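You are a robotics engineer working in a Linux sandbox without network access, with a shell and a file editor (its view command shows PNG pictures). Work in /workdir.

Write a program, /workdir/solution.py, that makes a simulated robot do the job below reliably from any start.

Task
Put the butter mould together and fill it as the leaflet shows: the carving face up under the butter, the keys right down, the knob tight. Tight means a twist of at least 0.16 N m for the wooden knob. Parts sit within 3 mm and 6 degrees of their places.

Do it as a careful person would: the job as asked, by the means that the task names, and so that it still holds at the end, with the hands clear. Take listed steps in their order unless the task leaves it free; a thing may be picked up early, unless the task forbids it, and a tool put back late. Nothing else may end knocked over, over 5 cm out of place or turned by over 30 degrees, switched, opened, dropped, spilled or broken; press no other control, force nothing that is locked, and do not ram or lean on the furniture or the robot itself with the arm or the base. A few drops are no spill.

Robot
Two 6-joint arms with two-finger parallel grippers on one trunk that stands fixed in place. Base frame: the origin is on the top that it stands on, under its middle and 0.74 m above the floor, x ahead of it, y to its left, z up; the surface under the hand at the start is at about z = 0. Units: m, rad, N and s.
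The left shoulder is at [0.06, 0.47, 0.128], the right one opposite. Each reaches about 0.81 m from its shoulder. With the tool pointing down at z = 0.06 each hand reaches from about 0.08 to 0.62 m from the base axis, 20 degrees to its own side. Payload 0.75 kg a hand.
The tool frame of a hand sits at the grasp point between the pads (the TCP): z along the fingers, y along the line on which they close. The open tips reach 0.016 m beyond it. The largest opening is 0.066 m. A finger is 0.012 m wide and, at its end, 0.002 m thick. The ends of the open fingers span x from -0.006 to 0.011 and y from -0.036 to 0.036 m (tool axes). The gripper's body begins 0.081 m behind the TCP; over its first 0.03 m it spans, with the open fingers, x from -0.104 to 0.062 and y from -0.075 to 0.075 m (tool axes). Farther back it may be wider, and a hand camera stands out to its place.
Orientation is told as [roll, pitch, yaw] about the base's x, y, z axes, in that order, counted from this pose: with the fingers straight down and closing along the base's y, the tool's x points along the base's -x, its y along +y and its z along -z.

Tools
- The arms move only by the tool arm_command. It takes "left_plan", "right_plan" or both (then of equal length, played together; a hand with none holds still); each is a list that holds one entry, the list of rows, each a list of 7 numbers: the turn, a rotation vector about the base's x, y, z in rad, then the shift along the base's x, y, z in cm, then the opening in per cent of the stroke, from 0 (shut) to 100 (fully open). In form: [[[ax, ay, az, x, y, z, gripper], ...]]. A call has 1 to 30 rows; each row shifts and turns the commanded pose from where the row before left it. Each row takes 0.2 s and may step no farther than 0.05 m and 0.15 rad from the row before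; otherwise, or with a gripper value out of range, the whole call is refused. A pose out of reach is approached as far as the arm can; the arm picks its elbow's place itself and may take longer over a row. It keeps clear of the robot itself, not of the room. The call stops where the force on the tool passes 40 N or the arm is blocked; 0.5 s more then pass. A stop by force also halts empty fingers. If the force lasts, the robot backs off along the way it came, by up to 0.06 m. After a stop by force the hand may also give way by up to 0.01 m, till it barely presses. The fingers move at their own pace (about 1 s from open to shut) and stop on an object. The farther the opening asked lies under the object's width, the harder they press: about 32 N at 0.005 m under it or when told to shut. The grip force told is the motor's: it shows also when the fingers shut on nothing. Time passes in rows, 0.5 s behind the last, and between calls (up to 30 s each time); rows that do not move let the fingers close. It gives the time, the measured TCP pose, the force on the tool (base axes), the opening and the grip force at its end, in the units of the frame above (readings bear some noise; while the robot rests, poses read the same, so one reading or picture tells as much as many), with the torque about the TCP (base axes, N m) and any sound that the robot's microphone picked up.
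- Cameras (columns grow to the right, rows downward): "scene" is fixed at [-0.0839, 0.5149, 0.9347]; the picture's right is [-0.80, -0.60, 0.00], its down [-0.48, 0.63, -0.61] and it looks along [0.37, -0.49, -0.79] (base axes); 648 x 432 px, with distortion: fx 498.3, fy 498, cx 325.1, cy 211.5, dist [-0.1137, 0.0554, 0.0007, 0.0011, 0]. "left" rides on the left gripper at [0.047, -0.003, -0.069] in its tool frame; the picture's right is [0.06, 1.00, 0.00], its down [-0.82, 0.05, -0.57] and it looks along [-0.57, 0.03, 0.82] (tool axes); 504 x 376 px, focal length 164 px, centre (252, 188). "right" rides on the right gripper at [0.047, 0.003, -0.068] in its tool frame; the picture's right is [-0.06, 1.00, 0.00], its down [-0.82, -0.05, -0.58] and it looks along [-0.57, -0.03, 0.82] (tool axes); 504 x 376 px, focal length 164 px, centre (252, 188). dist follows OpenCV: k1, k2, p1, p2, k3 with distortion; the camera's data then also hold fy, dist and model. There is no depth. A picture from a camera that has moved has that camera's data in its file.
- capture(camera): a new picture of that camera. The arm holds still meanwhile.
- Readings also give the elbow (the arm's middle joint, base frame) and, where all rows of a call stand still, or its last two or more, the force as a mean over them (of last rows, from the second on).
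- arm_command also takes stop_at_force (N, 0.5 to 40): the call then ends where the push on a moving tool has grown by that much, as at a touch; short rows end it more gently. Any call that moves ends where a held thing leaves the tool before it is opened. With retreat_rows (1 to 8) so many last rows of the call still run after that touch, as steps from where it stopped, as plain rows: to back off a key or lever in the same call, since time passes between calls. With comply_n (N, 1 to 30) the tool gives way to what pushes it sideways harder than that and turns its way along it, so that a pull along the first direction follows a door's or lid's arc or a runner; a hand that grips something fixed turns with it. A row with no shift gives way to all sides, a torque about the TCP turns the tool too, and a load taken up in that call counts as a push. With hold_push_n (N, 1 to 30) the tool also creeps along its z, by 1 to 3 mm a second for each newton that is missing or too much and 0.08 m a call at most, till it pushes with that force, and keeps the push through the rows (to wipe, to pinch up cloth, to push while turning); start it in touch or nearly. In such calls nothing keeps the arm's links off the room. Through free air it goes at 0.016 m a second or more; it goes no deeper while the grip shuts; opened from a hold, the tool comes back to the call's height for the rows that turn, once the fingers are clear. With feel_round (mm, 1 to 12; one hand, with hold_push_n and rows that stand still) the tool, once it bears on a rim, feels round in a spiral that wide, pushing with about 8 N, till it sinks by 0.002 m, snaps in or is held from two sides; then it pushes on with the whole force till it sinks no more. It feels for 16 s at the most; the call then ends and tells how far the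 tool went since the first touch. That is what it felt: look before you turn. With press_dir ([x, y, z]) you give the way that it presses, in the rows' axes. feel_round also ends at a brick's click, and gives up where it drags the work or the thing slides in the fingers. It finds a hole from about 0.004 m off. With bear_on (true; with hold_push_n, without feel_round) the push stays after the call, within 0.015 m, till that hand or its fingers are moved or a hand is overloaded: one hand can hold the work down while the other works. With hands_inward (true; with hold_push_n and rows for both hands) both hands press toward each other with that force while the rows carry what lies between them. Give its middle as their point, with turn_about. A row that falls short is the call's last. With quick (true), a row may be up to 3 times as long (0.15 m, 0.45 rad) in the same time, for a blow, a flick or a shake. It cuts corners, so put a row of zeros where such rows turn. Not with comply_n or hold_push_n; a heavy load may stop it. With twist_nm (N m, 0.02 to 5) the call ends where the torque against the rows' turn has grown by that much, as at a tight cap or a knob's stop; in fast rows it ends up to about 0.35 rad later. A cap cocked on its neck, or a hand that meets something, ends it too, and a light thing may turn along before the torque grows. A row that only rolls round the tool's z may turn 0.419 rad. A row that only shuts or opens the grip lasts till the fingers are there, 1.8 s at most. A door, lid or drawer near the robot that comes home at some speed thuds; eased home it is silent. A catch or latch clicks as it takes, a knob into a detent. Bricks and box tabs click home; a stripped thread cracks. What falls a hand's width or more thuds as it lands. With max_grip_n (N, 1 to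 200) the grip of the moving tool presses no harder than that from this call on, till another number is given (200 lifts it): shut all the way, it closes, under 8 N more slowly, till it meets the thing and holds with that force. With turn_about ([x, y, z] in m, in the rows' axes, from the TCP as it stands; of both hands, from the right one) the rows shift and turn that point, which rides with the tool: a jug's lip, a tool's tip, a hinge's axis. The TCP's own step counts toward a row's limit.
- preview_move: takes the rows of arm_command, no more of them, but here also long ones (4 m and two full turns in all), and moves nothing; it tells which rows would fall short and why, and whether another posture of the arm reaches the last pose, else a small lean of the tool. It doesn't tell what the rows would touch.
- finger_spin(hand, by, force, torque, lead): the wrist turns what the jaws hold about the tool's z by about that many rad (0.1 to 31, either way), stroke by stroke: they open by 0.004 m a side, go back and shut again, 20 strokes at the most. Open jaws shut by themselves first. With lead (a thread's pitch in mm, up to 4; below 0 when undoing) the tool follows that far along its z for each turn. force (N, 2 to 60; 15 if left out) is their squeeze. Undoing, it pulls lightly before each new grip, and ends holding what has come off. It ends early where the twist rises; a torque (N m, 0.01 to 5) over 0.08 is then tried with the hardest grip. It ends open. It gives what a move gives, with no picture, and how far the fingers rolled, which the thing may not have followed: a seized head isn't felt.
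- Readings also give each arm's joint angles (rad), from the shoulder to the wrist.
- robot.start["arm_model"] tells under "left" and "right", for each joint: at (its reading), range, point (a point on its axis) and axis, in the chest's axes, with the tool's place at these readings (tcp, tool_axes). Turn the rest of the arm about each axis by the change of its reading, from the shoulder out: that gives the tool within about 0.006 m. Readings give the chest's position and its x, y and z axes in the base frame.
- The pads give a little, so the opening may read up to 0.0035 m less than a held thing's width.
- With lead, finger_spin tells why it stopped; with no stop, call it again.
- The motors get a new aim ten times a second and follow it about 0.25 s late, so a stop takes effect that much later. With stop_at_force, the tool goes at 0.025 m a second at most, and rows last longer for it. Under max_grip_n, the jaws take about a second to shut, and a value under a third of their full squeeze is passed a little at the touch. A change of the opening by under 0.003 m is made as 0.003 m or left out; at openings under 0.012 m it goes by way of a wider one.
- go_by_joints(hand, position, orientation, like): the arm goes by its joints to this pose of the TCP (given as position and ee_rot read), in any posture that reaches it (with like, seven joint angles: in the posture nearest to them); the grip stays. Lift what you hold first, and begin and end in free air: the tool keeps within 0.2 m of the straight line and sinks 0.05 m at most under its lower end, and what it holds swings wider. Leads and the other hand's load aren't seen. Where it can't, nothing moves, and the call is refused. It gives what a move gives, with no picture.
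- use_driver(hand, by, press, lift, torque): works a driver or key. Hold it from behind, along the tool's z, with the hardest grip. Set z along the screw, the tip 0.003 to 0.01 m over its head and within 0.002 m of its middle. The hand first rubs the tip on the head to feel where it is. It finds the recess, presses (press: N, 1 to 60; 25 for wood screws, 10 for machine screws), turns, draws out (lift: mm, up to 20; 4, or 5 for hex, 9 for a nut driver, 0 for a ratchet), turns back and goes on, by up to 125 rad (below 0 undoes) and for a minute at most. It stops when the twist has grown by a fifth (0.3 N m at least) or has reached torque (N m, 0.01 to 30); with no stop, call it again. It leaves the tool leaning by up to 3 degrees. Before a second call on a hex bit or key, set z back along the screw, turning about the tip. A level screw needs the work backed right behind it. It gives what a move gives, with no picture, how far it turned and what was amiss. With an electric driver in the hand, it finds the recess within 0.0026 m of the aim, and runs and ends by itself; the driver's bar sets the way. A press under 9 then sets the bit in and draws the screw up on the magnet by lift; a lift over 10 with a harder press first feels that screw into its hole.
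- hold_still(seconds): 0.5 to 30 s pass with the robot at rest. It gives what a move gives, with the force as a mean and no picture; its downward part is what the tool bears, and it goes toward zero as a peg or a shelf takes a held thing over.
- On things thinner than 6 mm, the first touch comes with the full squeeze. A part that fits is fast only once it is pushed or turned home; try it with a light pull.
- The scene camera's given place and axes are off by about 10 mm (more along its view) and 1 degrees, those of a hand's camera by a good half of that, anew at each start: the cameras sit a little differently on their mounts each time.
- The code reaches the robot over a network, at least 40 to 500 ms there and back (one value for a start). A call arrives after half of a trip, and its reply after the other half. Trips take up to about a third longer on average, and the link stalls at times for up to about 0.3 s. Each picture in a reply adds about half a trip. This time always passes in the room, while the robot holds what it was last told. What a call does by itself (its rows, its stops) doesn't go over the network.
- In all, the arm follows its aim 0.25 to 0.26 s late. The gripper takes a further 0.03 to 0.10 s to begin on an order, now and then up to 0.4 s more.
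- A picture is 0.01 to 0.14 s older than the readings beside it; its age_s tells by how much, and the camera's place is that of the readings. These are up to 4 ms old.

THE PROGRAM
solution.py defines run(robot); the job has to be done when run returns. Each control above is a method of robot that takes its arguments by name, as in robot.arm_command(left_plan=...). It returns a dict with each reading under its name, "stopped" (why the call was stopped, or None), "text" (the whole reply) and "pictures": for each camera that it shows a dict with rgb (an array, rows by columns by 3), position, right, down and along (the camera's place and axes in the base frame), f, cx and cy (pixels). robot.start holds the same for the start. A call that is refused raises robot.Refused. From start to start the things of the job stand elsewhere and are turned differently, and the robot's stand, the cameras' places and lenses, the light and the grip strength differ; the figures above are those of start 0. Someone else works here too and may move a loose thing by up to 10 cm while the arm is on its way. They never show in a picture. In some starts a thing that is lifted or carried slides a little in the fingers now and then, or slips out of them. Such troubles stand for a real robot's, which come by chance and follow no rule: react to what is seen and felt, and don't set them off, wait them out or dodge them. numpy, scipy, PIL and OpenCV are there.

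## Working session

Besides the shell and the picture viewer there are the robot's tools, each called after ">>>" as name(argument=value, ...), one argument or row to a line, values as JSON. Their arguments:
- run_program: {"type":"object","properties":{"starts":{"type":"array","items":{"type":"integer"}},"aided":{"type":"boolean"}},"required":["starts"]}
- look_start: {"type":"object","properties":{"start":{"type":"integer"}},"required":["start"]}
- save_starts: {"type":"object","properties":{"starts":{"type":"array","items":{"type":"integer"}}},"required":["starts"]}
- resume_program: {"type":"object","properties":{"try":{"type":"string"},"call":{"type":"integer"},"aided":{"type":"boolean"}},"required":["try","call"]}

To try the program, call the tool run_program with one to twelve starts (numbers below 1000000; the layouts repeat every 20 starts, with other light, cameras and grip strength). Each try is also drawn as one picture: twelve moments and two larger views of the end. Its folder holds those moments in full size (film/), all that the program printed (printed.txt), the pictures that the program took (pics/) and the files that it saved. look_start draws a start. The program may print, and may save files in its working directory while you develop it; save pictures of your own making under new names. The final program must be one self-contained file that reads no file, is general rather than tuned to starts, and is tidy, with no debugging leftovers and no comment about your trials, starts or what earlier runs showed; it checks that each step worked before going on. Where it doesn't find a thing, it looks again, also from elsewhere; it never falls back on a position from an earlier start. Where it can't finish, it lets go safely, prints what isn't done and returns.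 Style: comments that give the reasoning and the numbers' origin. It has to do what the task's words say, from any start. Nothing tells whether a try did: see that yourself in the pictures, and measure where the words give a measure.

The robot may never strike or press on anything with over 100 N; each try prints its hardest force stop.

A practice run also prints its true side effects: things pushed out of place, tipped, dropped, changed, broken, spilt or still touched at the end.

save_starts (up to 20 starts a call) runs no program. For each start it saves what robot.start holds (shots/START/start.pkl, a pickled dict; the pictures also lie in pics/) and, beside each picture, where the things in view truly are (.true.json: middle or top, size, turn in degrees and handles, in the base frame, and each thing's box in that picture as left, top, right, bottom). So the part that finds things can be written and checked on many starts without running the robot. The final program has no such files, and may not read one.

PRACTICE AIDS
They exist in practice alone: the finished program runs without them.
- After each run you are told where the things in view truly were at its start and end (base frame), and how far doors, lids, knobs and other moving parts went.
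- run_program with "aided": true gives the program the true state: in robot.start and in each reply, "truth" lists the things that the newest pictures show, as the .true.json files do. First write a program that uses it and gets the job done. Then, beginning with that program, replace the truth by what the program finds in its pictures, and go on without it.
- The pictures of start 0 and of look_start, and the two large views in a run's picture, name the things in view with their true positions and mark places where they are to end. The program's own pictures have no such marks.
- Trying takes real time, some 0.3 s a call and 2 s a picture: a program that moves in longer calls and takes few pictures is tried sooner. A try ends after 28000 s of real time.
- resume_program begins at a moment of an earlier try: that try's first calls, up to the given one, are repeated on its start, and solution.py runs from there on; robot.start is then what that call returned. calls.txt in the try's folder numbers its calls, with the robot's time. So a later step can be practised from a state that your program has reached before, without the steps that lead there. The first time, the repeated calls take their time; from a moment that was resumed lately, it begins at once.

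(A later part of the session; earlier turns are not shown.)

```bash
cd /workdir && cat dev/g_bench.py
```

```text
# ---------------------------------------------------------------- where everything is

STANDING = spread([4, 4, 0.01], [0.01, 0.01, 3])  # a thing that stands flat at a known height
LYING = spread([5, 5, 3], [1.5, 1.5, 5])  # a loose thing, which may also rest on a tray's edge
# How far the parts of the mould may be from their seats.
SEATED = spread([0.5, 0.5, 0.2], [1, 0.7, 1])
PLAY = {BUTTER: spread([1.5, 1.5, 0.5], [0.5, 0.5, 2]), PRESSER: spread([0.6, 0.6, 0.5], [0.5, 0.5, 1]),
        KNOB: spread([1, 1, 2], [0.3, 0.3, 0.01])}
MATCH = 0.5  # right fits have a support of 0.6 to 0.9, wrong ones under 0.4
TRAY_TOP, PLINTH_TOP = 10 * MM, 22 * MM
# From these places a hand sees the plinth (the first two) and all of its own tray: how far ahead of
# the plinth and to the hand's own side of it, how high, and the tool's yaw and lean toward the middle.
OUTLOOKS = [(-0.02, 0.09, 0.21, 0, 20), (0, 0.10, 0.19, -90, 10), (0.025, 0.28, 0.19, -90, 0),
            (-0.065, 0.25, 0.20, 0, 0), (0.055, 0.23, 0.19, 0, 5), (0, 0.19, 0.19, 90, 10),
            (0.065, 0.42, 0.19, 0, 0), (0.025, 0.46, 0.19, -90, 0), (-0.065, 0.44, 0.20, 0, 0)]
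MIDDLE = np.array([0.33, 0, 0])  # of the space that both arms reach


def place(x, y, z, yaw=0.0):
    """A pose in the plinth's frame: mm from the middle of its top."""
    return pose(np.array([x, y, z]) * MM + PLINTH_TOP * Z, yaw=yaw)


def accord(views, bodies, hiding):
    """Like support, but where little is to be seen, nothing speaks against the bodies."""
    sure = matches(views, bodies, hiding)
    return float((sure.sum() + 0.7 * 20) / (len(sure) + 20))


class Bench:
    """The things on the table, and the hands whose cameras keep track of them."""

    def __init__(self, robot):
        self.left, self.right = self.hands = Hand(robot, "left"), Hand(robot, "right")
        self.hand = self.left  # the one at work
        self.bodies, self.lost = [], []  # the things whose places are known, and the others
        self.surveys, self.mapped = 0, False

    def add(self, shape, T, name):
        self.bodies.append(Body(shape, T, name))
        return self.bodies[-1]

    def lose(self, body):
        body.ride(None)
        body.seat = None
        self.bodies.remove(body)
        self.lost.append(body)

    def others(self, *bodies):
        return [b for b in self.bodies if b not in bodies]

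    def seated(self, *shapes):
        return [b for b in self.bodies if b.seat is not None and (b.shape in shapes or not shapes)]

    def on_plinth(self, body):
        return inv(self.plinth.T) @ body.T

    # ------------------------------------------------------------ getting about

    @property
    def ceiling(self):
        """How high things swing over the table: 25 mm above all that stands there."""
        tops = [b.corners[:, 2].max() for b in self.bodies if b.carrier not in self.hands]
        return max(tops + [0.085]) + 0.025

    def park(self, hand):
        if not hand.parked:
            self.hand = hand
            hand.travel(pose([0.26, hand.sign * 0.47, 0.22], DOWN), self.ceiling)
            hand.parked = True

    def use(self, hand):
        """One arm works at a time, while the other waits out of its way."""
        self.park(self.right if hand is self.left else self.left)
        self.hand = hand

    def overlook(self, hand, point, distance, yaw=0.0):
        """Points the hand down at the point, leaning no more than its reach needs. Tells if it can."""
        axis = np.cross(unit((point - hand.chain.point[0]) * [1, 1, 0]), Z)
        for lean in range(0, 50, 5):
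            R = rot(axis * lean * DEG) @ rot(Z * yaw) @ DOWN
            T = pose(point - distance * R[:, 2], R)
            q = hand.solve(T)
            if q is not None and q[2] > 0.7 and self.room(hand, T, STROKE, [self.leaflet, TRUNK]) > 0.01:
                self.use(hand)
                hand.opening = hand.opening if hand.load else STROKE
                hand.travel(T, self.ceiling, sink=False)
                return True
        return False

    @staticmethod
    def room(hand, T, opening, bodies):
        """How far the gripper at T stays from the table and these bodies."""
        gripper = [*hand.fingers(T, opening), Body(PALM, T)]
        return min(min(a.corners[:, 2].min(), *[clearance(a, b) for b in bodies]) for a in gripper)

    def glance(self, hand, centre, outlook):
        ahead, aside, height, yaw, lean = outlook
        R = rot(X * -hand.sign * lean * DEG) @ rot(Z * hand.sign * yaw * DEG) @ DOWN
        self.use(hand)
        hand.opening = STROKE
        hand.travel(pose([centre[0] + ahead, centre[1] + hand.sign * aside, height], R), self.ceiling)
        return hand.capture()

    # ------------------------------------------------------------ mapping the table

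    def register(self, hand, view, unsure=(), start=None):
        """Finds the view's true pose from the things that it shows, and lets the hand learn from it."""
        known = self.others(*unsure, hand.load)
        expected = hand.expect(view)[1]
        told, sigma = view.T, np.sqrt(np.diag(expected))
        reach = min(3 + 2.5 * view.f * (sigma[3:].max() + sigma[:3].max() / 0.2), 24)
        if start is None:
            guesses = scatter(told, expected, 5 * (reach > 12))
            view.score, doubt = best_fit(view, expected, [view], known, reach, unsure, guesses)
        else:
            doubt = fit([view], known, {view: expected}, 4, unsure, {view: start})[view]
            view.score = support([view], known, unsure)
        if view.score < MATCH:
            view.T = told
            return False
        hand.learn(view, doubt)
        return True

    def find(self, shape, views, centre, radius, yaws, rests, doubt=LYING):
        """The best match for a shape that runs into no known thing: its support and its pose."""
        best = 0.0, pose(centre)
        for rest in rests:
            for T in likely_poses(shape, views, centre, radius, rest, yaws, 3, self.bodies):
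                body = Body(shape, T)
                fit(views, [body], {body: doubt}, 5, self.bodies)
                if all(clearance(body, other) > -4 * MM for other in self.bodies):
                    best = max(best, (support(views, [body], self.bodies), body.T), key=first)
            if best[0] > 0.7:
                break
        return best

    def locate(self, body, views, centre, radius):
        """Takes a lost part back among the known things if these views show it."""
        views = [v for v in views if v.score >= MATCH]
        if views:
            yaws = [0.0] if body.shape is KNOB else np.arange(-90, 90, 4) * DEG
            rests = [pose(z * Z) for z in (TRAY_TOP, 0, PLINTH_TOP)]
            body.score, T = self.find(body.shape, views, centre, radius, yaws, rests)
            if body.score >= MATCH:
                body.T = T
                self.lost.remove(body)
                self.bodies.append(body)
        return body in self.bodies

    def spot_plinth(self, hand, view):
        """First fixes, made while the camera may lean 6 degrees more than told; the best comes first.

        Each has its support, the plinth's pose, the view, and the view's pose in the plinth's frame.
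        """
        expected = hand.expect(view)[1]
        told, fixes, yaws = view.T, [], np.arange(-15, 16, 3) * DEG
        for roll, pitch in np.ndindex(3, 3):
            view.T = leaning = nudged(told, np.array([0, 0, 0, roll - 1, pitch - 1, 0]) * 4 * DEG)
            body = Body(PLINTH, likely_poses(PLINTH, [view], MIDDLE, 0.2, pose(), yaws, 1)[0])
            view.T = told
            fit([view], [body], {view: expected, body: STANDING * 10 ** 2}, 12, guess={view: leaning})
            seen_from = inv(body.T) @ view.T
            if all(norm(gap(seen_from, other[3])[:3]) > 3 * MM for other in fixes):
                fixes.append((support([view], [body], few=60), body.T, view, seen_from))
        return sorted(fixes, key=lambda fix: -fix[0])

    def calibrate(self, hand, views, fixes):
        """Lets the hand learn from the fix that suits all views best: one may take a tray for the plinth."""
        before, tries = (hand.errors, hand.doubt), []
        for _, _, spotted_in, seen_from in fixes:
            hand.errors, hand.doubt = before[0], before[1].copy()
            self.register(hand, spotted_in, start=self.plinth.T @ seen_from)
            for view in views:
                self.register(hand, view)
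            tries.append((support(views, self.bodies), hand.errors, hand.doubt))
        hand.errors, hand.doubt = max(tries, key=first)[1:]

    def survey(self):
        """Finds the plinth roughly, then has each hand look over its half of the table."""
        self.bodies, self.lost = [], []
        aside = [0, 0.03, -0.03][self.surveys % 3] * (X + Y)  # a new survey looks from elsewhere
        self.surveys += 1
        for hand in self.hands:
            hand.forget()
            hand.sync()
            self.park(hand)
        for scout, outlook in itertools.product(self.hands, OUTLOOKS[:3]):
            score, T = self.spot_plinth(scout, self.glance(scout, MIDDLE + aside, outlook))[0][:2]
            if score > 0.57:
                break
        else:
            raise Trouble("the plinth was not found")
        self.map_table({hand: [self.glance(hand, T[:3, 3] + aside / 2, outlook) for outlook in OUTLOOKS]
                        for hand in sorted(self.hands, key=lambda h: h is not scout)})

    def map_table(self, views):
        fixes = {}
        for hand in self.hands:
            hand.find_mount(views[hand])
            for view in views[hand]:
                hand.mask(view)
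            fixes[hand] = [fix for view in views[hand][:3] for fix in self.spot_plinth(hand, view)[:2]]
        first_doubt = {hand: hand.doubt.copy() for hand in self.hands}
        best = max(fixes[self.left] + fixes[self.right], key=first)
        self.plinth = self.add(PLINTH, best[1], "plinth")
        for hand in self.hands:
            self.calibrate(hand, views[hand][:5], fixes[hand])
        trays = {}
        for hand, shape in zip(self.hands, (MOULD_TRAY, BUTTER_TRAY)):
            good = [v for v in views[hand][:5] if self.register(hand, v)]
            yaws = yaw_of(self.plinth.T) + np.arange(-10, 11) * DEG
            score, T = self.find(shape, good, apply(self.plinth.T, hand.sign * 0.3 * Y), 0.1, yaws, [pose()], STANDING)
            if score < 0.4:
                raise Trouble(f"the {hand.side} tray was not found")
            trays[hand] = self.add(shape, T, "tray")
        for hand, shape, spots in ((self.left, SIDE_BOARD, RAILS), (self.right, KEY, HOLDERS)):
            for spot in spots:
                self.add(shape, trays[hand].T @ pose(np.r_[spot, 10] * MM), NAMES[shape])
        self.adjust(views)
        for hand, shapes in zip(self.hands, ((END_BOARD, END_BOARD, BLOCK), (BUTTER, PRESSER, KNOB))):
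            for shape in shapes:
                self.lost.append(Body(shape, trays[hand].T, NAMES[shape]))
                self.locate(self.lost[-1], views[hand], trays[hand].T[:3, 3], 0.26)
            # The same pictures serve again, so what they have taught must not count twice.
            hand.doubt = first_doubt[hand]
        good = self.adjust(views)
        if len(good) < len(OUTLOOKS) * 1.5:
            raise Trouble("the pictures of the table do not agree")
        for body in self.bodies:
            body.score = support(good, [body], self.others(body))
        self.leaflet = Body(LEAFLET, self.plinth.T @ pose(0.2 * X), "leaflet")
        fit(good, [self.leaflet], {self.leaflet: spread([10, 20, 0.01], [0.01, 0.01, 2])}, 16, self.bodies)
        self.mapped = True

    def adjust(self, views):
        """Fits all views and things together, and returns the views that match."""
        good = [view for hand in self.hands for view in views[hand] if self.register(hand, view)]
        free = {**{v: spread(1, 0.3) for v in good}, **{b: STANDING for b in self.others(self.plinth)}}
        fit(good, self.bodies, free, 4)
        return good

    def search(self, body):
        """Looks for a lost part: round the place where it last was, then all over the table."""
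        last = body.T[:3, 3] * [1, 1, 0]
        hands = sorted((h for h in self.hands if not h.load), key=lambda h: norm(last - h.chain.point[0]))
        views = [self.look(h) for h in hands[:1] for yaw in (0, -90, 90) if self.overlook(h, last, 0.18, yaw * DEG)]
        if self.locate(body, views, last, 0.13):
            return
        for hand in hands:
            views = [self.glance(hand, self.plinth.T[:3, 3], outlook) for outlook in OUTLOOKS]
            for view in views:
                self.register(hand, view)
            if self.locate(body, views, apply(self.plinth.T, hand.sign * 0.27 * Y), 0.3):
                return
        raise Trouble(f"the {body.name} was not found")

    # ------------------------------------------------------------ keeping track

    def look(self, hand, unsure=()):
        """Takes a picture and updates the poses of the hand and its load; the unsure bodies may have moved."""
        view = hand.capture()
        hand.mask(view, hand.load)
        self.register(hand, view, unsure)
        hand.trust(view)
        if hand.load:
            self.check_hold(hand, view)
            hand.mask(view, hand.load)
        return view

    def check_hold(self, hand, view):
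        """Finds how the load lies in the fingers. A picture tells little along its line of sight, so the
        load is given only the freedom that it has: it shifts as it is taken, slides down as it is
        carried, and pivots about the fingertips at a touch.
        """
        load, mould = hand.load, self.seated()
        held, tips = load.T, apply(hand.T, TIP)
        axes = np.c_[held[:3, 0], np.cross(Z, held[:3, 0]), Z]
        hand.mask(view)
        behind, sure = evidence([view], [self.plinth, *mould], self.others(load, self.plinth, *mould))

        def judge(*scene):
            """The load cannot hide a clear edge of the mould, nor lie beside the fingers."""
            own, hidden = matches(*scene), np.maximum(2 * sure[load.hides(view.T[:3, 3], behind)] - 1, 0)
            return (own.sum() - hidden.sum()) / (len(own) + 10) - (load.depth(tips[None])[0] < -2 * MM)

        def attempt(shift, turn, slides=(), pivots=()):
            if load.shape is KNOB:  # its outline is the same however it leans
                turn, pivots = 0.01, ()
            guesses = [shifted(held, -z * MM * Z) for z in slides]
            guesses += [pose(tips, rot(axes[:, 0] * a * DEG)) @ pose(-tips) @ held for a in pivots]
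            load.T, doubt = held, spread(shift, turn, axes, tips - held[:3, 3])
            return best_fit(load, doubt, [view], [load], 6, mould, guesses, judge)[0], load.T

        before = judge([view], [load], mould)
        if load.grounded:
            score, T = attempt([0.4, 0.7, 0.01], [0.01, 0.01, 0.7])
        elif load.fresh:
            score, T = attempt([0.4, 1, 2], [2, 0.5, 0.5], (4, 8))
        elif min(clearance(load, body) for body in (self.plinth, *mould)) < 3 * MM:
            score, T = attempt([0.1, 0.15, 2], [2, 0.15, 0.15], [-4], (-8, -4, 4, 8))
        else:
            score, T = attempt([0.1, 0.15, 3], [0.3, 0.15, 0.15], (4, 8))
        if score < min(load.score - 0.12, 0.55) and not load.grounded:
            wide = attempt([0.1, 2, 4], [5, 0.15, 0.15], (-4, 12, 16), range(-36, 37, 8))
            if wide[0] > score + 0.15:
                score, T = wide
        # What the picture does not show would wander if every fit were taken.
        load.score, load.T = (score, T) if score > before + 0.02 else (before, held)
        load.fresh = False

    def check_loose(self, hand, body, doubt):
        """Looks at a part that lies loose, and gives it up for lost if it is not as it was."""
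        view, others = self.look(hand, [body]), self.others(body)
        usual, body.score = body.score, best_fit(body, doubt, [view], [body], 6, others)[0]
        if body.score < min(0.65 * usual, 0.55):
            self.lose(body)
            raise Trouble(f"the {body.name} is not where it was")

    def watch(self, hand):
        """A look at the mould. Its parts have some play, and a push may have slid all of it."""
        parts = self.seated()
        view = self.look(hand)
        mould = [self.plinth, *(b for b in parts if b.shape in (END_BOARD, SIDE_BOARD))]
        rest = self.others(*mould, hand.load)
        before, score = self.plinth.T, accord([view], mould, rest)
        if score < MATCH:
            doubt = STANDING * 2 ** 2
            if best_fit(self.plinth, doubt, [view], mould, 8, rest, scatter(before, doubt, 12))[0] < score + 0.1:
                self.plinth.T = before
        last = {b: b.T for b in parts}
        for body in parts:
            body.local = body.seat
        free = {view: spread(0.7, 0.2), self.plinth: spread([1, 1, 0.01], [0.01, 0.01, 0.3]),
                **{b: PLAY.get(b.shape, SEATED) for b in parts}}
        fit([view], self.others(hand.load), free, 4, guess=last)
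        hand.trust(view)
        view.ride(self.plinth)  # so that it still suits the mould after later fits
        self.plinth.score = accord([view], mould, rest)
        if self.plinth.score < 0.35:
            raise Trouble("the mould is not as it was")
        return view

    def inspect(self, hand, yaws=(0,)):
        """Looks at the mould from above; at a yaw of 0 its length lies across the picture."""
        above = (self.plinth.T @ place(-5, 0, 80))[:3, 3]
        return [self.watch(hand) for yaw in yaws if self.overlook(hand, above, 0.06, yaw * DEG)]

    def confirm(self, views, body):
        """Checks that a part is in its seat: if it looks doubtful, whether another pose suits better."""
        others, home = self.others(body), self.plinth.T @ body.seat
        body.score = accord(views, [body], others)
        if body.score > 0.65:
            return
        probe, mould = Body(body.shape, body.T), [b for b in self.seated() if b is not body]
        overlap = {b: min(clearance(body, b), 0) - 2 * MM for b in others}

        def tally(*_):
            """Counts for the whole mould, since the part hides some of it. A third of all points match by chance."""
            if any(clearance(probe, b) < overlap[b] for b in others):
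                return -np.inf
            return (matches(views, [probe, *mould], self.others(body, *mould)) - 0.5).sum()

        seated, count = tally(), len(matches(views, [body], others))
        doubt = spread([4, 4, 6], [12, 4, 4], home[:3, :3], home[:3, :3] @ body.shape.centre)
        guesses = [shifted(T, 8 * MM * Z) for T in scatter(home, doubt, 16)]
        gain = best_fit(probe, doubt, views, [probe], 6, others, guesses, tally)[0] - seated
        off = norm(apply(probe.T, body.shape.centre) - apply(home, body.shape.centre))
        score = support(views, [probe], others)
        if gain > 0.1 * count + 6 and off > 3.5 * MM and score >= MATCH:
            body.T, body.seat, body.score = probe.T, None, score
            raise Trouble(f"the {body.name} is not in its seat")
        if body.score < 0.4:
            self.lose(body)
            raise Trouble(f"the {body.name} is not to be seen in the mould")
```

```bash
cd /workdir && cat dev/g_geom.py dev/g_hand.py dev/g_models.py
```

```text
import contextlib
import copy
import itertools

import cv2
import numpy as np
from scipy.linalg import block_diag
from scipy.spatial import ConvexHull
from scipy.spatial.transform import Rotation

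MM = 1e-3
DEG = np.pi / 180
X, Y, Z = np.eye(3)
DOWN = np.diag([-1.0, 1.0, -1.0])  # the tool's axes when its roll, pitch and yaw read zero


# ---------------------------------------------------------------- poses (4 x 4 matrices)

def rot(vector):
    return cv2.Rodrigues(np.asarray(vector, float))[0]


def rotvec(R):
    return Rotation.from_matrix(R).as_rotvec()


def pose(p=(0, 0, 0), R=None, yaw=0.0):
    T = np.eye(4)
    T[:3, :3] = rot(Z * yaw) if R is None else R
    T[:3, 3] = p
    return T


def inv(T):
    return pose(-T[:3, :3].T @ T[:3, 3], T[:3, :3].T)


def apply(T, points):
    return np.asarray(points) @ T[:3, :3].T + T[:3, 3]


def nudged(T, step):
    """T shifted by step[:3] and turned about its own origin by step[3:], in the outer axes."""
    return pose(T[:3, 3] + step[:3], rot(step[3:]) @ T[:3, :3])


def shifted(T, d):
    return pose(T[:3, 3] + d, T[:3, :3])


def gap(A, B):
    """The step for which nudged(B, step) is A."""
    return np.r_[A[:3, 3] - B[:3, 3], rotvec(A[:3, :3] @ B[:3, :3].T)]


def yaw_of(T):
    return np.arctan2(T[1, 0], T[0, 0])


def wrap(angle, period=2 * np.pi):
    return (angle + period / 2) % period - period / 2


def first(items):
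    return items[0]


def unit(v):
    return v / np.linalg.norm(v, axis=-1, keepdims=True)


def norm(v):
    return float(np.linalg.norm(v))


def spread(shift, turn, axes=np.eye(3), pivot=np.zeros(3)):
    """A pose's covariance from standard deviations in mm and degrees: one number, or one for each axis.

    The turns are about a point that lies at pivot from the pose's origin.
    """
    modes = np.kron(np.eye(2), axes)
    modes[:3, 3:] = np.cross(pivot, axes.T).T
    return modes * np.r_[np.ones(3) * shift * MM, np.ones(3) * turn * DEG] ** 2 @ modes.T


class Chain:
    """One arm's kinematics, from the model that the robot gives."""
    USED = [0, 1, 3, 4, 5, 6]  # the third of the seven listed joints has no travel

    def __init__(self, start, side):
        model = start["arm_model"][side]
        chest = np.array([0, 0, start["chest position"][2]])
        self.at = np.array(model["at"])[self.USED]
        self.range = np.array(model["range"])[self.USED]
        self.point = np.array(model["point"])[self.USED] + chest
        self.axis = unit(np.array(model["axis"])[self.USED])
        axes = Rotation.from_matrix(np.array(model["tool_axes"]).T).as_matrix()
        self.tool = pose(model["tcp"] + chest, axes)

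    def forward(self, q):
        """The tool's pose and its Jacobian (rows: shift, then turn)."""
        T, axes, points = np.eye(4), [], []
        for a, c, angle in zip(self.axis, self.point, q - self.at):
            axes.append(T[:3, :3] @ a)
            points.append(apply(T, c))
            R = rot(a * angle)
            T = T @ pose(c - R @ c, R)
        T = T @ self.tool
        return T, np.c_[np.cross(axes, T[:3, 3] - points), axes].T

    def inverse(self, T, q):
        """The joint angles near q that put the tool at T, or None."""
        for _ in range(25):
            now, J = self.forward(q)
            miss = gap(T, now)
            if norm(miss[:3]) < 1e-5 and norm(miss[3:]) < 1e-4:
                return q
            step = np.linalg.solve(J.T @ J + 1e-5 * np.eye(6), J.T @ miss)
            q = q + step * min(1.0, 0.35 / np.abs(step).max())
        return None


# ---------------------------------------------------------------- the arms

class Trouble(Exception):
    """A step has not worked."""


class Hand:
    """An arm with its gripper and camera. Its methods take true poses, not those that the robot tells.

    The told ones are off by several mm and degrees. Offsets of the six joints, of the arm's base and
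    of the camera on its mount explain that to about 0.3 mm; they are learnt from every picture.
    """
    JOINT_DOUBT = np.diag(np.r_[np.array([2, 1, 1, 3, 2.5, 1.5]) * DEG, np.array([12, 12, 5]) * MM] ** 2)

    def __init__(self, robot, side):
        self.robot, self.side = robot, side
        self.sign = 1 if side == "left" else -1
        self.chain = Chain(robot.start, side)
        self.opening, self.parked = STROKE, False
        self.load, self.span = None, 0.0  # what it holds, and the width at which it took that
        self._read(robot.start)
        self.aim = self.q
        # The camera's told pose in the tool's frame, and what each picture gave for it.
        self.lens = inv(self.chain.forward(self.q)[0]) @ View(robot.start["pictures"][side]).told
        self.lenses = [self.lens]
        self.forget()

    def forget(self):
        self.errors = np.zeros(15)  # joints, base, mount
        self.doubt = block_diag(self.JOINT_DOUBT, spread(7, 0.8))
        self.leftover = np.zeros(6)  # what the newest picture showed beyond the errors

    # ------------------------------------------------------------ where the hand is

    def _read(self, reply):
        told = pose(reply[self.side + "_position"],
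                    Rotation.from_euler("xyz", reply[self.side + "_ee_rot"]).as_matrix() @ DOWN)
        # The joints' own readings are rounded more coarsely than the pose.
        self.q = self._joints(told, np.array(reply[self.side + "_joint angles"])[Chain.USED])
        self.width = reply[self.side + "_grip_width"]
        self.twist = -float(told[:3, 2] @ reply[self.side + "_wrist_torque"])  # against a clockwise turn

    def _joints(self, told, near):
        q = self.chain.inverse(told, near)
        return near if q is None else q

    def tool(self, q):
        return shifted(self.chain.forward(q + self.errors[:6])[0], self.errors[6:9])

    @property
    def T(self):
        return nudged(self.tool(self.q), self.leftover)

    @property
    def mount(self):
        """The camera's true pose in the tool's frame."""
        return nudged(self.lens, self.errors[9:])

    @property
    def grasp(self):
        """The tool's pose in its load's frame."""
        return inv(self.load.local)

    def solve(self, T, near=None):
        """The joint readings at which the tool is at T, or None if the arm cannot work there."""
        target = shifted(nudged(T, -self.leftover), -self.errors[6:9])
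        if near is None:
            out = target[:3, 3] - 0.2 * target[:3, 2] - self.chain.point[1]
            heading = np.arctan2(out[1], out[0])
            near = np.array([heading * self.chain.axis[0, 2], 0.2, 1.3, 0, 1.5, 0])
            twist = (inv(self.chain.forward(near)[0]) @ target)[:2, 0]
            near[5] = np.arctan2(twist[1], twist[0]) * np.sign(self.chain.axis[5] @ self.chain.tool[:3, 2])
        q = self.chain.inverse(target, near + self.errors[:6])
        if q is None:
            return None
        q = wrap(q - self.errors[:6])
        inside = np.all((q > self.chain.range[:, 0] + 0.03) & (q < self.chain.range[:, 1] - 0.03))
        # With the elbow or the wrist almost straight, small steps need large turns of the joints.
        return q if inside and q[2] > 0.1 and q[4] > 0.1 else None

    def reach(self, T, near=None):
        q = self.solve(T, near)
        if q is None:
            raise Trouble(f"the {self.side} arm cannot reach {T[:3, 3].round(2)}")
        return q

    # ------------------------------------------------------------ moving

    def _call(self, control, **arguments):
        try:
            return getattr(self.robot, control)(**arguments)
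        except self.robot.Refused as refusal:
            raise Trouble(f"the robot refused a call: {refusal}") from refusal

    def _send(self, rows, **options):
        rows = [[*map(float, row), float(100 * self.opening / STROKE)] for row in rows]
        for i in range(0, len(rows), 30):
            reply = self._call("arm_command", **{self.side + "_plan": [rows[i:i + 30]]}, **options)
            self._read(reply)
            if reply["stopped"]:
                self.aim = self.q
                raise Trouble(f"the {self.side} arm was {reply['stopped']}")
        if self.load and self.width < self.span - 4 * MM:
            raise Trouble(f"the {self.load.name} has slipped out")

    def _lead(self, q, way):
        """How far the joints' aims must be ahead for them to get to q, moving that way (-1 to 1).

        Weight makes them sag and friction holds them back, the shoulder the more the farther the arm
        reaches out. The numbers (mrad) come from driving each joint to and fro in eight postures.
        """
        reach = -self.chain.forward(q)[1][2, 1]
        sag = np.array([2, -48 * reach, -4.5, 0.5, -3, 2])
        play = np.array([2, 5 + 27 * reach, 6.5, 3, 5, 2])
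        return (sag + play * way) * 1e-3

    def _steer(self, aims, rest):
        """Gives the joints one aim after another. The rows of rest let the soft arm catch up."""
        rows = []
        for aim in aims:
            step = gap(self.chain.forward(aim)[0], self.chain.forward(self.aim)[0])
            parts = int(max(norm(step[:3]) / 0.048, norm(step[3:]) / 0.145)) + 1
            rows += [np.r_[step[3:], 100 * step[:3]] / parts] * parts
            self.aim = aim
        self.parked = False
        self._send(rows + [np.zeros(6)] * rest)

    def _follow(self, path, rest=3):
        aims, behind = [], self.q
        for q in path:
            way = np.clip((q - behind) / 0.004, -1, 1)
            behind = q - 0.004 * way
            aims.append(q + self._lead(q, way))
        self._steer(aims, rest)

    def relax(self):
        """Takes the push off, slowly, so that the arm does not spring on when it lets go."""
        self._steer(np.linspace(self.aim, self.q + self._lead(self.q, 0), 6)[1:], 0)

    def sync(self):
        """Gives the arm an aim outright, in free air: rows only add to its aim, which it never tells."""
        aim = self.q + self._lead(self.q, 0)
        T = self.chain.forward(aim)[0]
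        turn = Rotation.from_matrix(T[:3, :3] @ DOWN).as_euler("xyz")
        self._read(self._call("go_by_joints", hand=self.side, position=T[:3, 3].tolist(),
                              orientation=turn.tolist(), like=np.insert(aim, 2, 0).tolist()))
        self.aim = aim

    def _raised(self, q, height):
        """q with the shoulder lifted till gripper and load are that high; this never leaves the reach."""
        low = [*self.fingers(np.eye(4), self.opening, FINGERTIPS), Body(PALM, np.eye(4))]
        low += [Body(self.load.shape, self.load.local)] if self.load else []
        q, points = q.copy(), np.vstack([body.corners for body in low])
        for _ in range(3):
            q[1] += max(height - apply(self.tool(q), points)[:, 2].min(), 0) / self.chain.forward(q)[1][2, 1]
        return q

    def travel(self, T, height, sink=True):
        """Rises to height, swings over joint by joint and sinks to T; the way up from both must be clear."""
        goal = self.reach(T)
        stops = [self.q, self._raised(self.q, height), self._raised(goal, height), goal][:3 + sink]
        path = []
        for leg, (a, b) in enumerate(zip(stops, stops[1:])):
            count = int(max(norm(gap(self.tool(a), self.tool(b))[:3]) / 0.025, np.abs(b - a).max() / 0.11)) + 2
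            for share in (1 - np.cos(np.pi * np.arange(1, count + 1) / count)) / 2:
                if norm(b - a) > 1e-3:
                    q = a + share * (b - a)
                    path.append(self._raised(q, height) if leg == 1 else q)
        self._follow(path)

    def move(self, *poses, pace=0.008):
        """Goes straight from pose to pose, by about pace in each row; it ends within 1 to 2 mm."""
        path, here = [self.q], self.T
        for T in poses:
            step = gap(T, here)
            count = int(max(norm(step[:3]) / pace, norm(step[3:]) * 0.1 / pace)) + 1
            for i in range(count):
                path.append(self.reach(nudged(here, step * (i + 1) / count), path[-1]))
            here = T
        self._follow(path[1:], rest=2)

    def grip(self, opening, **options):
        self.opening = min(opening, STROKE)
        self._send([np.zeros(6)] * 2, **options)

    def take(self, body, force):
        self.grip(0, max_grip_n=force)
        body.ride(self)
        body.local[1, 3] = 0  # the fingers have centred it
        self.load, self.span = body, self.width

    def hand_off(self, carrier=None):
        """Counts the load as resting on the carrier, or else on the table, and returns it."""
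        body, self.load = self.load, None
        body.ride(carrier)
        return body

    # ------------------------------------------------------------ seeing

    @staticmethod
    def fingers(T, width, shapes=FINGERS):
        return [Body(shape, T @ pose(Y * s * width / 2)) for s, shape in zip((-1, 1), shapes)]

    def capture(self):
        view = View(self._call("capture", camera=self.side)["pictures"][self.side])
        self.lenses.append(inv(self.chain.forward(self.q)[0]) @ view.told)
        self.lens = nudged(self.lens, np.median([gap(T, self.lens) for T in self.lenses], axis=0))
        # The arm creeps on after a move, so the picture's own pose is the newer reading.
        view.q = self.q = self._joints(view.told @ inv(self.lens), self.q)
        view.T, view.width = self.T @ self.mount, self.width
        self.mask(view)
        return view

    def mask(self, view, load=None):
        """Marks where the fingers and this load of theirs hide the room."""
        tool = view.T @ inv(self.mount)
        held = [Body(load.shape, tool @ load.local)] if load else []
        view.blind = view.covered(self.fingers(tool, view.width) + held)
        view.blind[318:] = True  # the fingers' carriage

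    def find_mount(self, views):
        """Finds how the camera sits, from where it sees the open fingers."""
        # The room changes from picture to picture, so the brightest of each pixel leaves only them dark.
        grey = np.sort([v.rgb.mean(2) for v in views], axis=0)[-2].clip(0, 110)
        view = copy.copy(views[0])
        view.load(np.dstack([grey] * 3))
        view.T, doubt = self.lens, self.doubt[9:, 9:]
        tips = self.fingers(np.eye(4), view.width, FINGERTIPS)
        doubt = best_fit(view, doubt, [view], tips, 24, guesses=scatter(view.T, doubt, 7))[1]
        self.errors[9:], self.doubt[9:, 9:] = gap(view.T, self.lens), doubt + spread(0.4, 0.15)

    def expect(self, view):
        """Puts the view where the errors say it is. Returns how it depends on them, and its covariance."""
        tool, J = self.chain.forward(view.q + self.errors[:6])
        view.T = shifted(tool, self.errors[6:9]) @ self.mount
        J[:3] += np.cross(J[3:].T, tool[:3, :3] @ self.mount[:3, 3]).T
        H = np.c_[J, np.eye(6, 3), np.kron(np.eye(2), tool[:3, :3])]
        return H, H @ self.doubt @ H.T + spread(0.5, 0.15)

    def learn(self, view, doubt):
        """Corrects the errors by the view's fitted pose, which has this covariance (a Kalman step)."""
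        seen, mount = view.T, self.mount
        H, expected = self.expect(view)
        gain = self.doubt @ H.T @ np.linalg.inv(expected)
        self.errors = self.errors + gain @ gap(seen, view.T)
        self.doubt = self.doubt - gain @ (expected - doubt) @ gain.T
        # The errors drift with posture and load, so old pictures must slowly lose their say.
        self.doubt[:9, :9] += self.JOINT_DOUBT * 0.015 ** 2
        if self.load:  # it stays where the camera has seen it
            self.load.local = self.mount @ inv(mount) @ self.load.local
        view.T = seen
        self.trust(view)

    def trust(self, view):
        """Takes the view's fitted pose as the truth for the moves that follow."""
        self.leftover = gap(view.T @ inv(self.mount), self.tool(view.q))


# ---------------------------------------------------------------- the kit
# Sizes in mm, measured in close pictures. Each part's origin is the middle of its underside,
# and its axes are those that it has in the finished mould, whose length runs along y.

SLOT_Y = 59.0
PLINTH = Shape(box(90, 110, (0, 22)),
               marks=[e for s in (-1, 1) for e in rectangle(28.6, (s * SLOT_Y - 9.6, s * SLOT_Y + 9.6), 22)])


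def _end_board():
    pieces = [box(28, 9, (0, 70))]
    for s in (-1, 1):
        z = (29, 50)
        pieces += [box((s * 28, s * 39), 9, z), box((s * 55, s * 64), 9, z),
                   box((s * 39, s * 55), (4, 9), z), box((s * 39, s * 55), (-9, -4), z)]
    return Shape(*pieces)


def _side_board():
    pieces = [box(6, 90, (0, 20)), box(6, 90, (43, 62)), box(6, 49.4, (20, 43))]
    return Shape(*pieces, *[box(6, (s * 68.6, s * 90), (20, 43)) for s in (-1, 1)])


END_BOARD, SIDE_BOARD = _end_board(), _side_board()
KEY = Shape(slab([(-7.2, 0), (0, 0), (3.5, 8.5), (3.5, 34.5), (-9.5, 34.5), (-9.5, 8.5)], 3.25),
            slab([(-9.5, 34.5), (9.5, 34.5), (9.5, 66.5), (8, 70), (4, 72), (-9.5, 72)], 3.25))
# The carving is a flower between two sprays of leaves; the block matches well only with that face up.
_PETALS = [oval(11.55 * np.cos(a * DEG), 11.55 * np.sin(a * DEG), 12, 7.5, 2.7, a) for a in range(0, 360, 45)]
_LEAVES = [oval(s * 5.55, e * y, 12, 5.75, 2.1, s * e * 50)
           for s in (-1, 1) for e in (-1, 1) for y in (26.15, 33.2, 40.2)]
BLOCK = Shape(box(27.3, 49.4, (0, 12)), marks=[side for cut in _PETALS + _LEAVES for side in cut])
BUTTER = Shape(rounded(25.5, 48, 5.5, [(5.5, 0), (1.6, 1.6), (0, 5.5), (0, 32.5), (1.6, 36.4), (5.5, 38)]))
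PRESSER = Shape(box(27, 49, (0, 12)), turned([(11, 12), (11, 32)]), turned([(3.6, 32), (3.6, 43.3)], 12))
KNOB = Shape(turned([(10.8, 0), (10.8, 8)]),
             turned([(10.8, 8), (17, 15), (17.9, 17), (17.9, 29), (16.9, 31), (14.8, 32.2), (7, 33)]))
NAMES = {END_BOARD: "end board", BLOCK: "carved block", SIDE_BOARD: "side board", KEY: "key",
         BUTTER: "butter", PRESSER: "presser", KNOB: "knob"}
# One tray holds the side boards between rails; the other has holders for the keys and a sheet of paper.
RAILS = [(-100, 70), (-15, 70)]
HOLDERS = [(-112.3, y) for y in (125.1, 65.1, 5.1, -54.9)]
_TRAY = rounded(165, 175, 10, [(0, 0), (0, 10)])
MOULD_TRAY = Shape(_TRAY, *[box((x + s * 6.5, x + s * 13), (y - 40, y + 40), (10, 22))
                            for x, y in RAILS for s in (-1, 1)])
BUTTER_TRAY = Shape(_TRAY, *[box((x - 15.2, x + 8.7), (y - 9.7, y + 9.7), (10, 32)) for x, y in HOLDERS],
                    marks=rectangle((-40, 45.7), (24.4, 150.5), 10))
LEAFLET = Shape(slab([(0, 0), (124, 265), (193, 0)], 210))
TRUNK = Body(Shape(turned([(55, 0), (55, 500)], 12)), np.eye(4))  # the robot's own post and its foot


# The gripper, in the tool's axes. The fingers were measured in the hands' pictures, with y counted
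# from their gripping faces; they lean inward and touch a thing only with the last few mm.
TIP = np.array([3.2, 0, 16.3]) * MM  # between the middles of the fingers' ends
STROKE = 66 * MM


def _fingers(*pieces):
    return [Shape(*[np.vstack(p) * [1, s, 1] for p in pieces]) for s in (-1, 1)]


_END = box((-1.7, 8.2), (0, 1.55), (16.3, 16.3))
FINGERTIPS = _fingers([_END, box((-18.3, 17.4), (4.5, 22.1), (-30, -30))])
FINGERS = _fingers([_END, box((-29, 23.4), (7.5, 35.4), (-60, -60))],
                   [box((-22, 21), (6, 27), (-40, -40)), box((-29, 26), (7, 45), (-47, -80))])
# The gripper's body as the robot's description gives it, and a 42 mm housing behind the camera's lens.
PALM = Shape(box((-104, 62), 75, (-160, -81)),
             slab([(64, -57), (30, -81), (43, -100), (77, -76)], 24))
```

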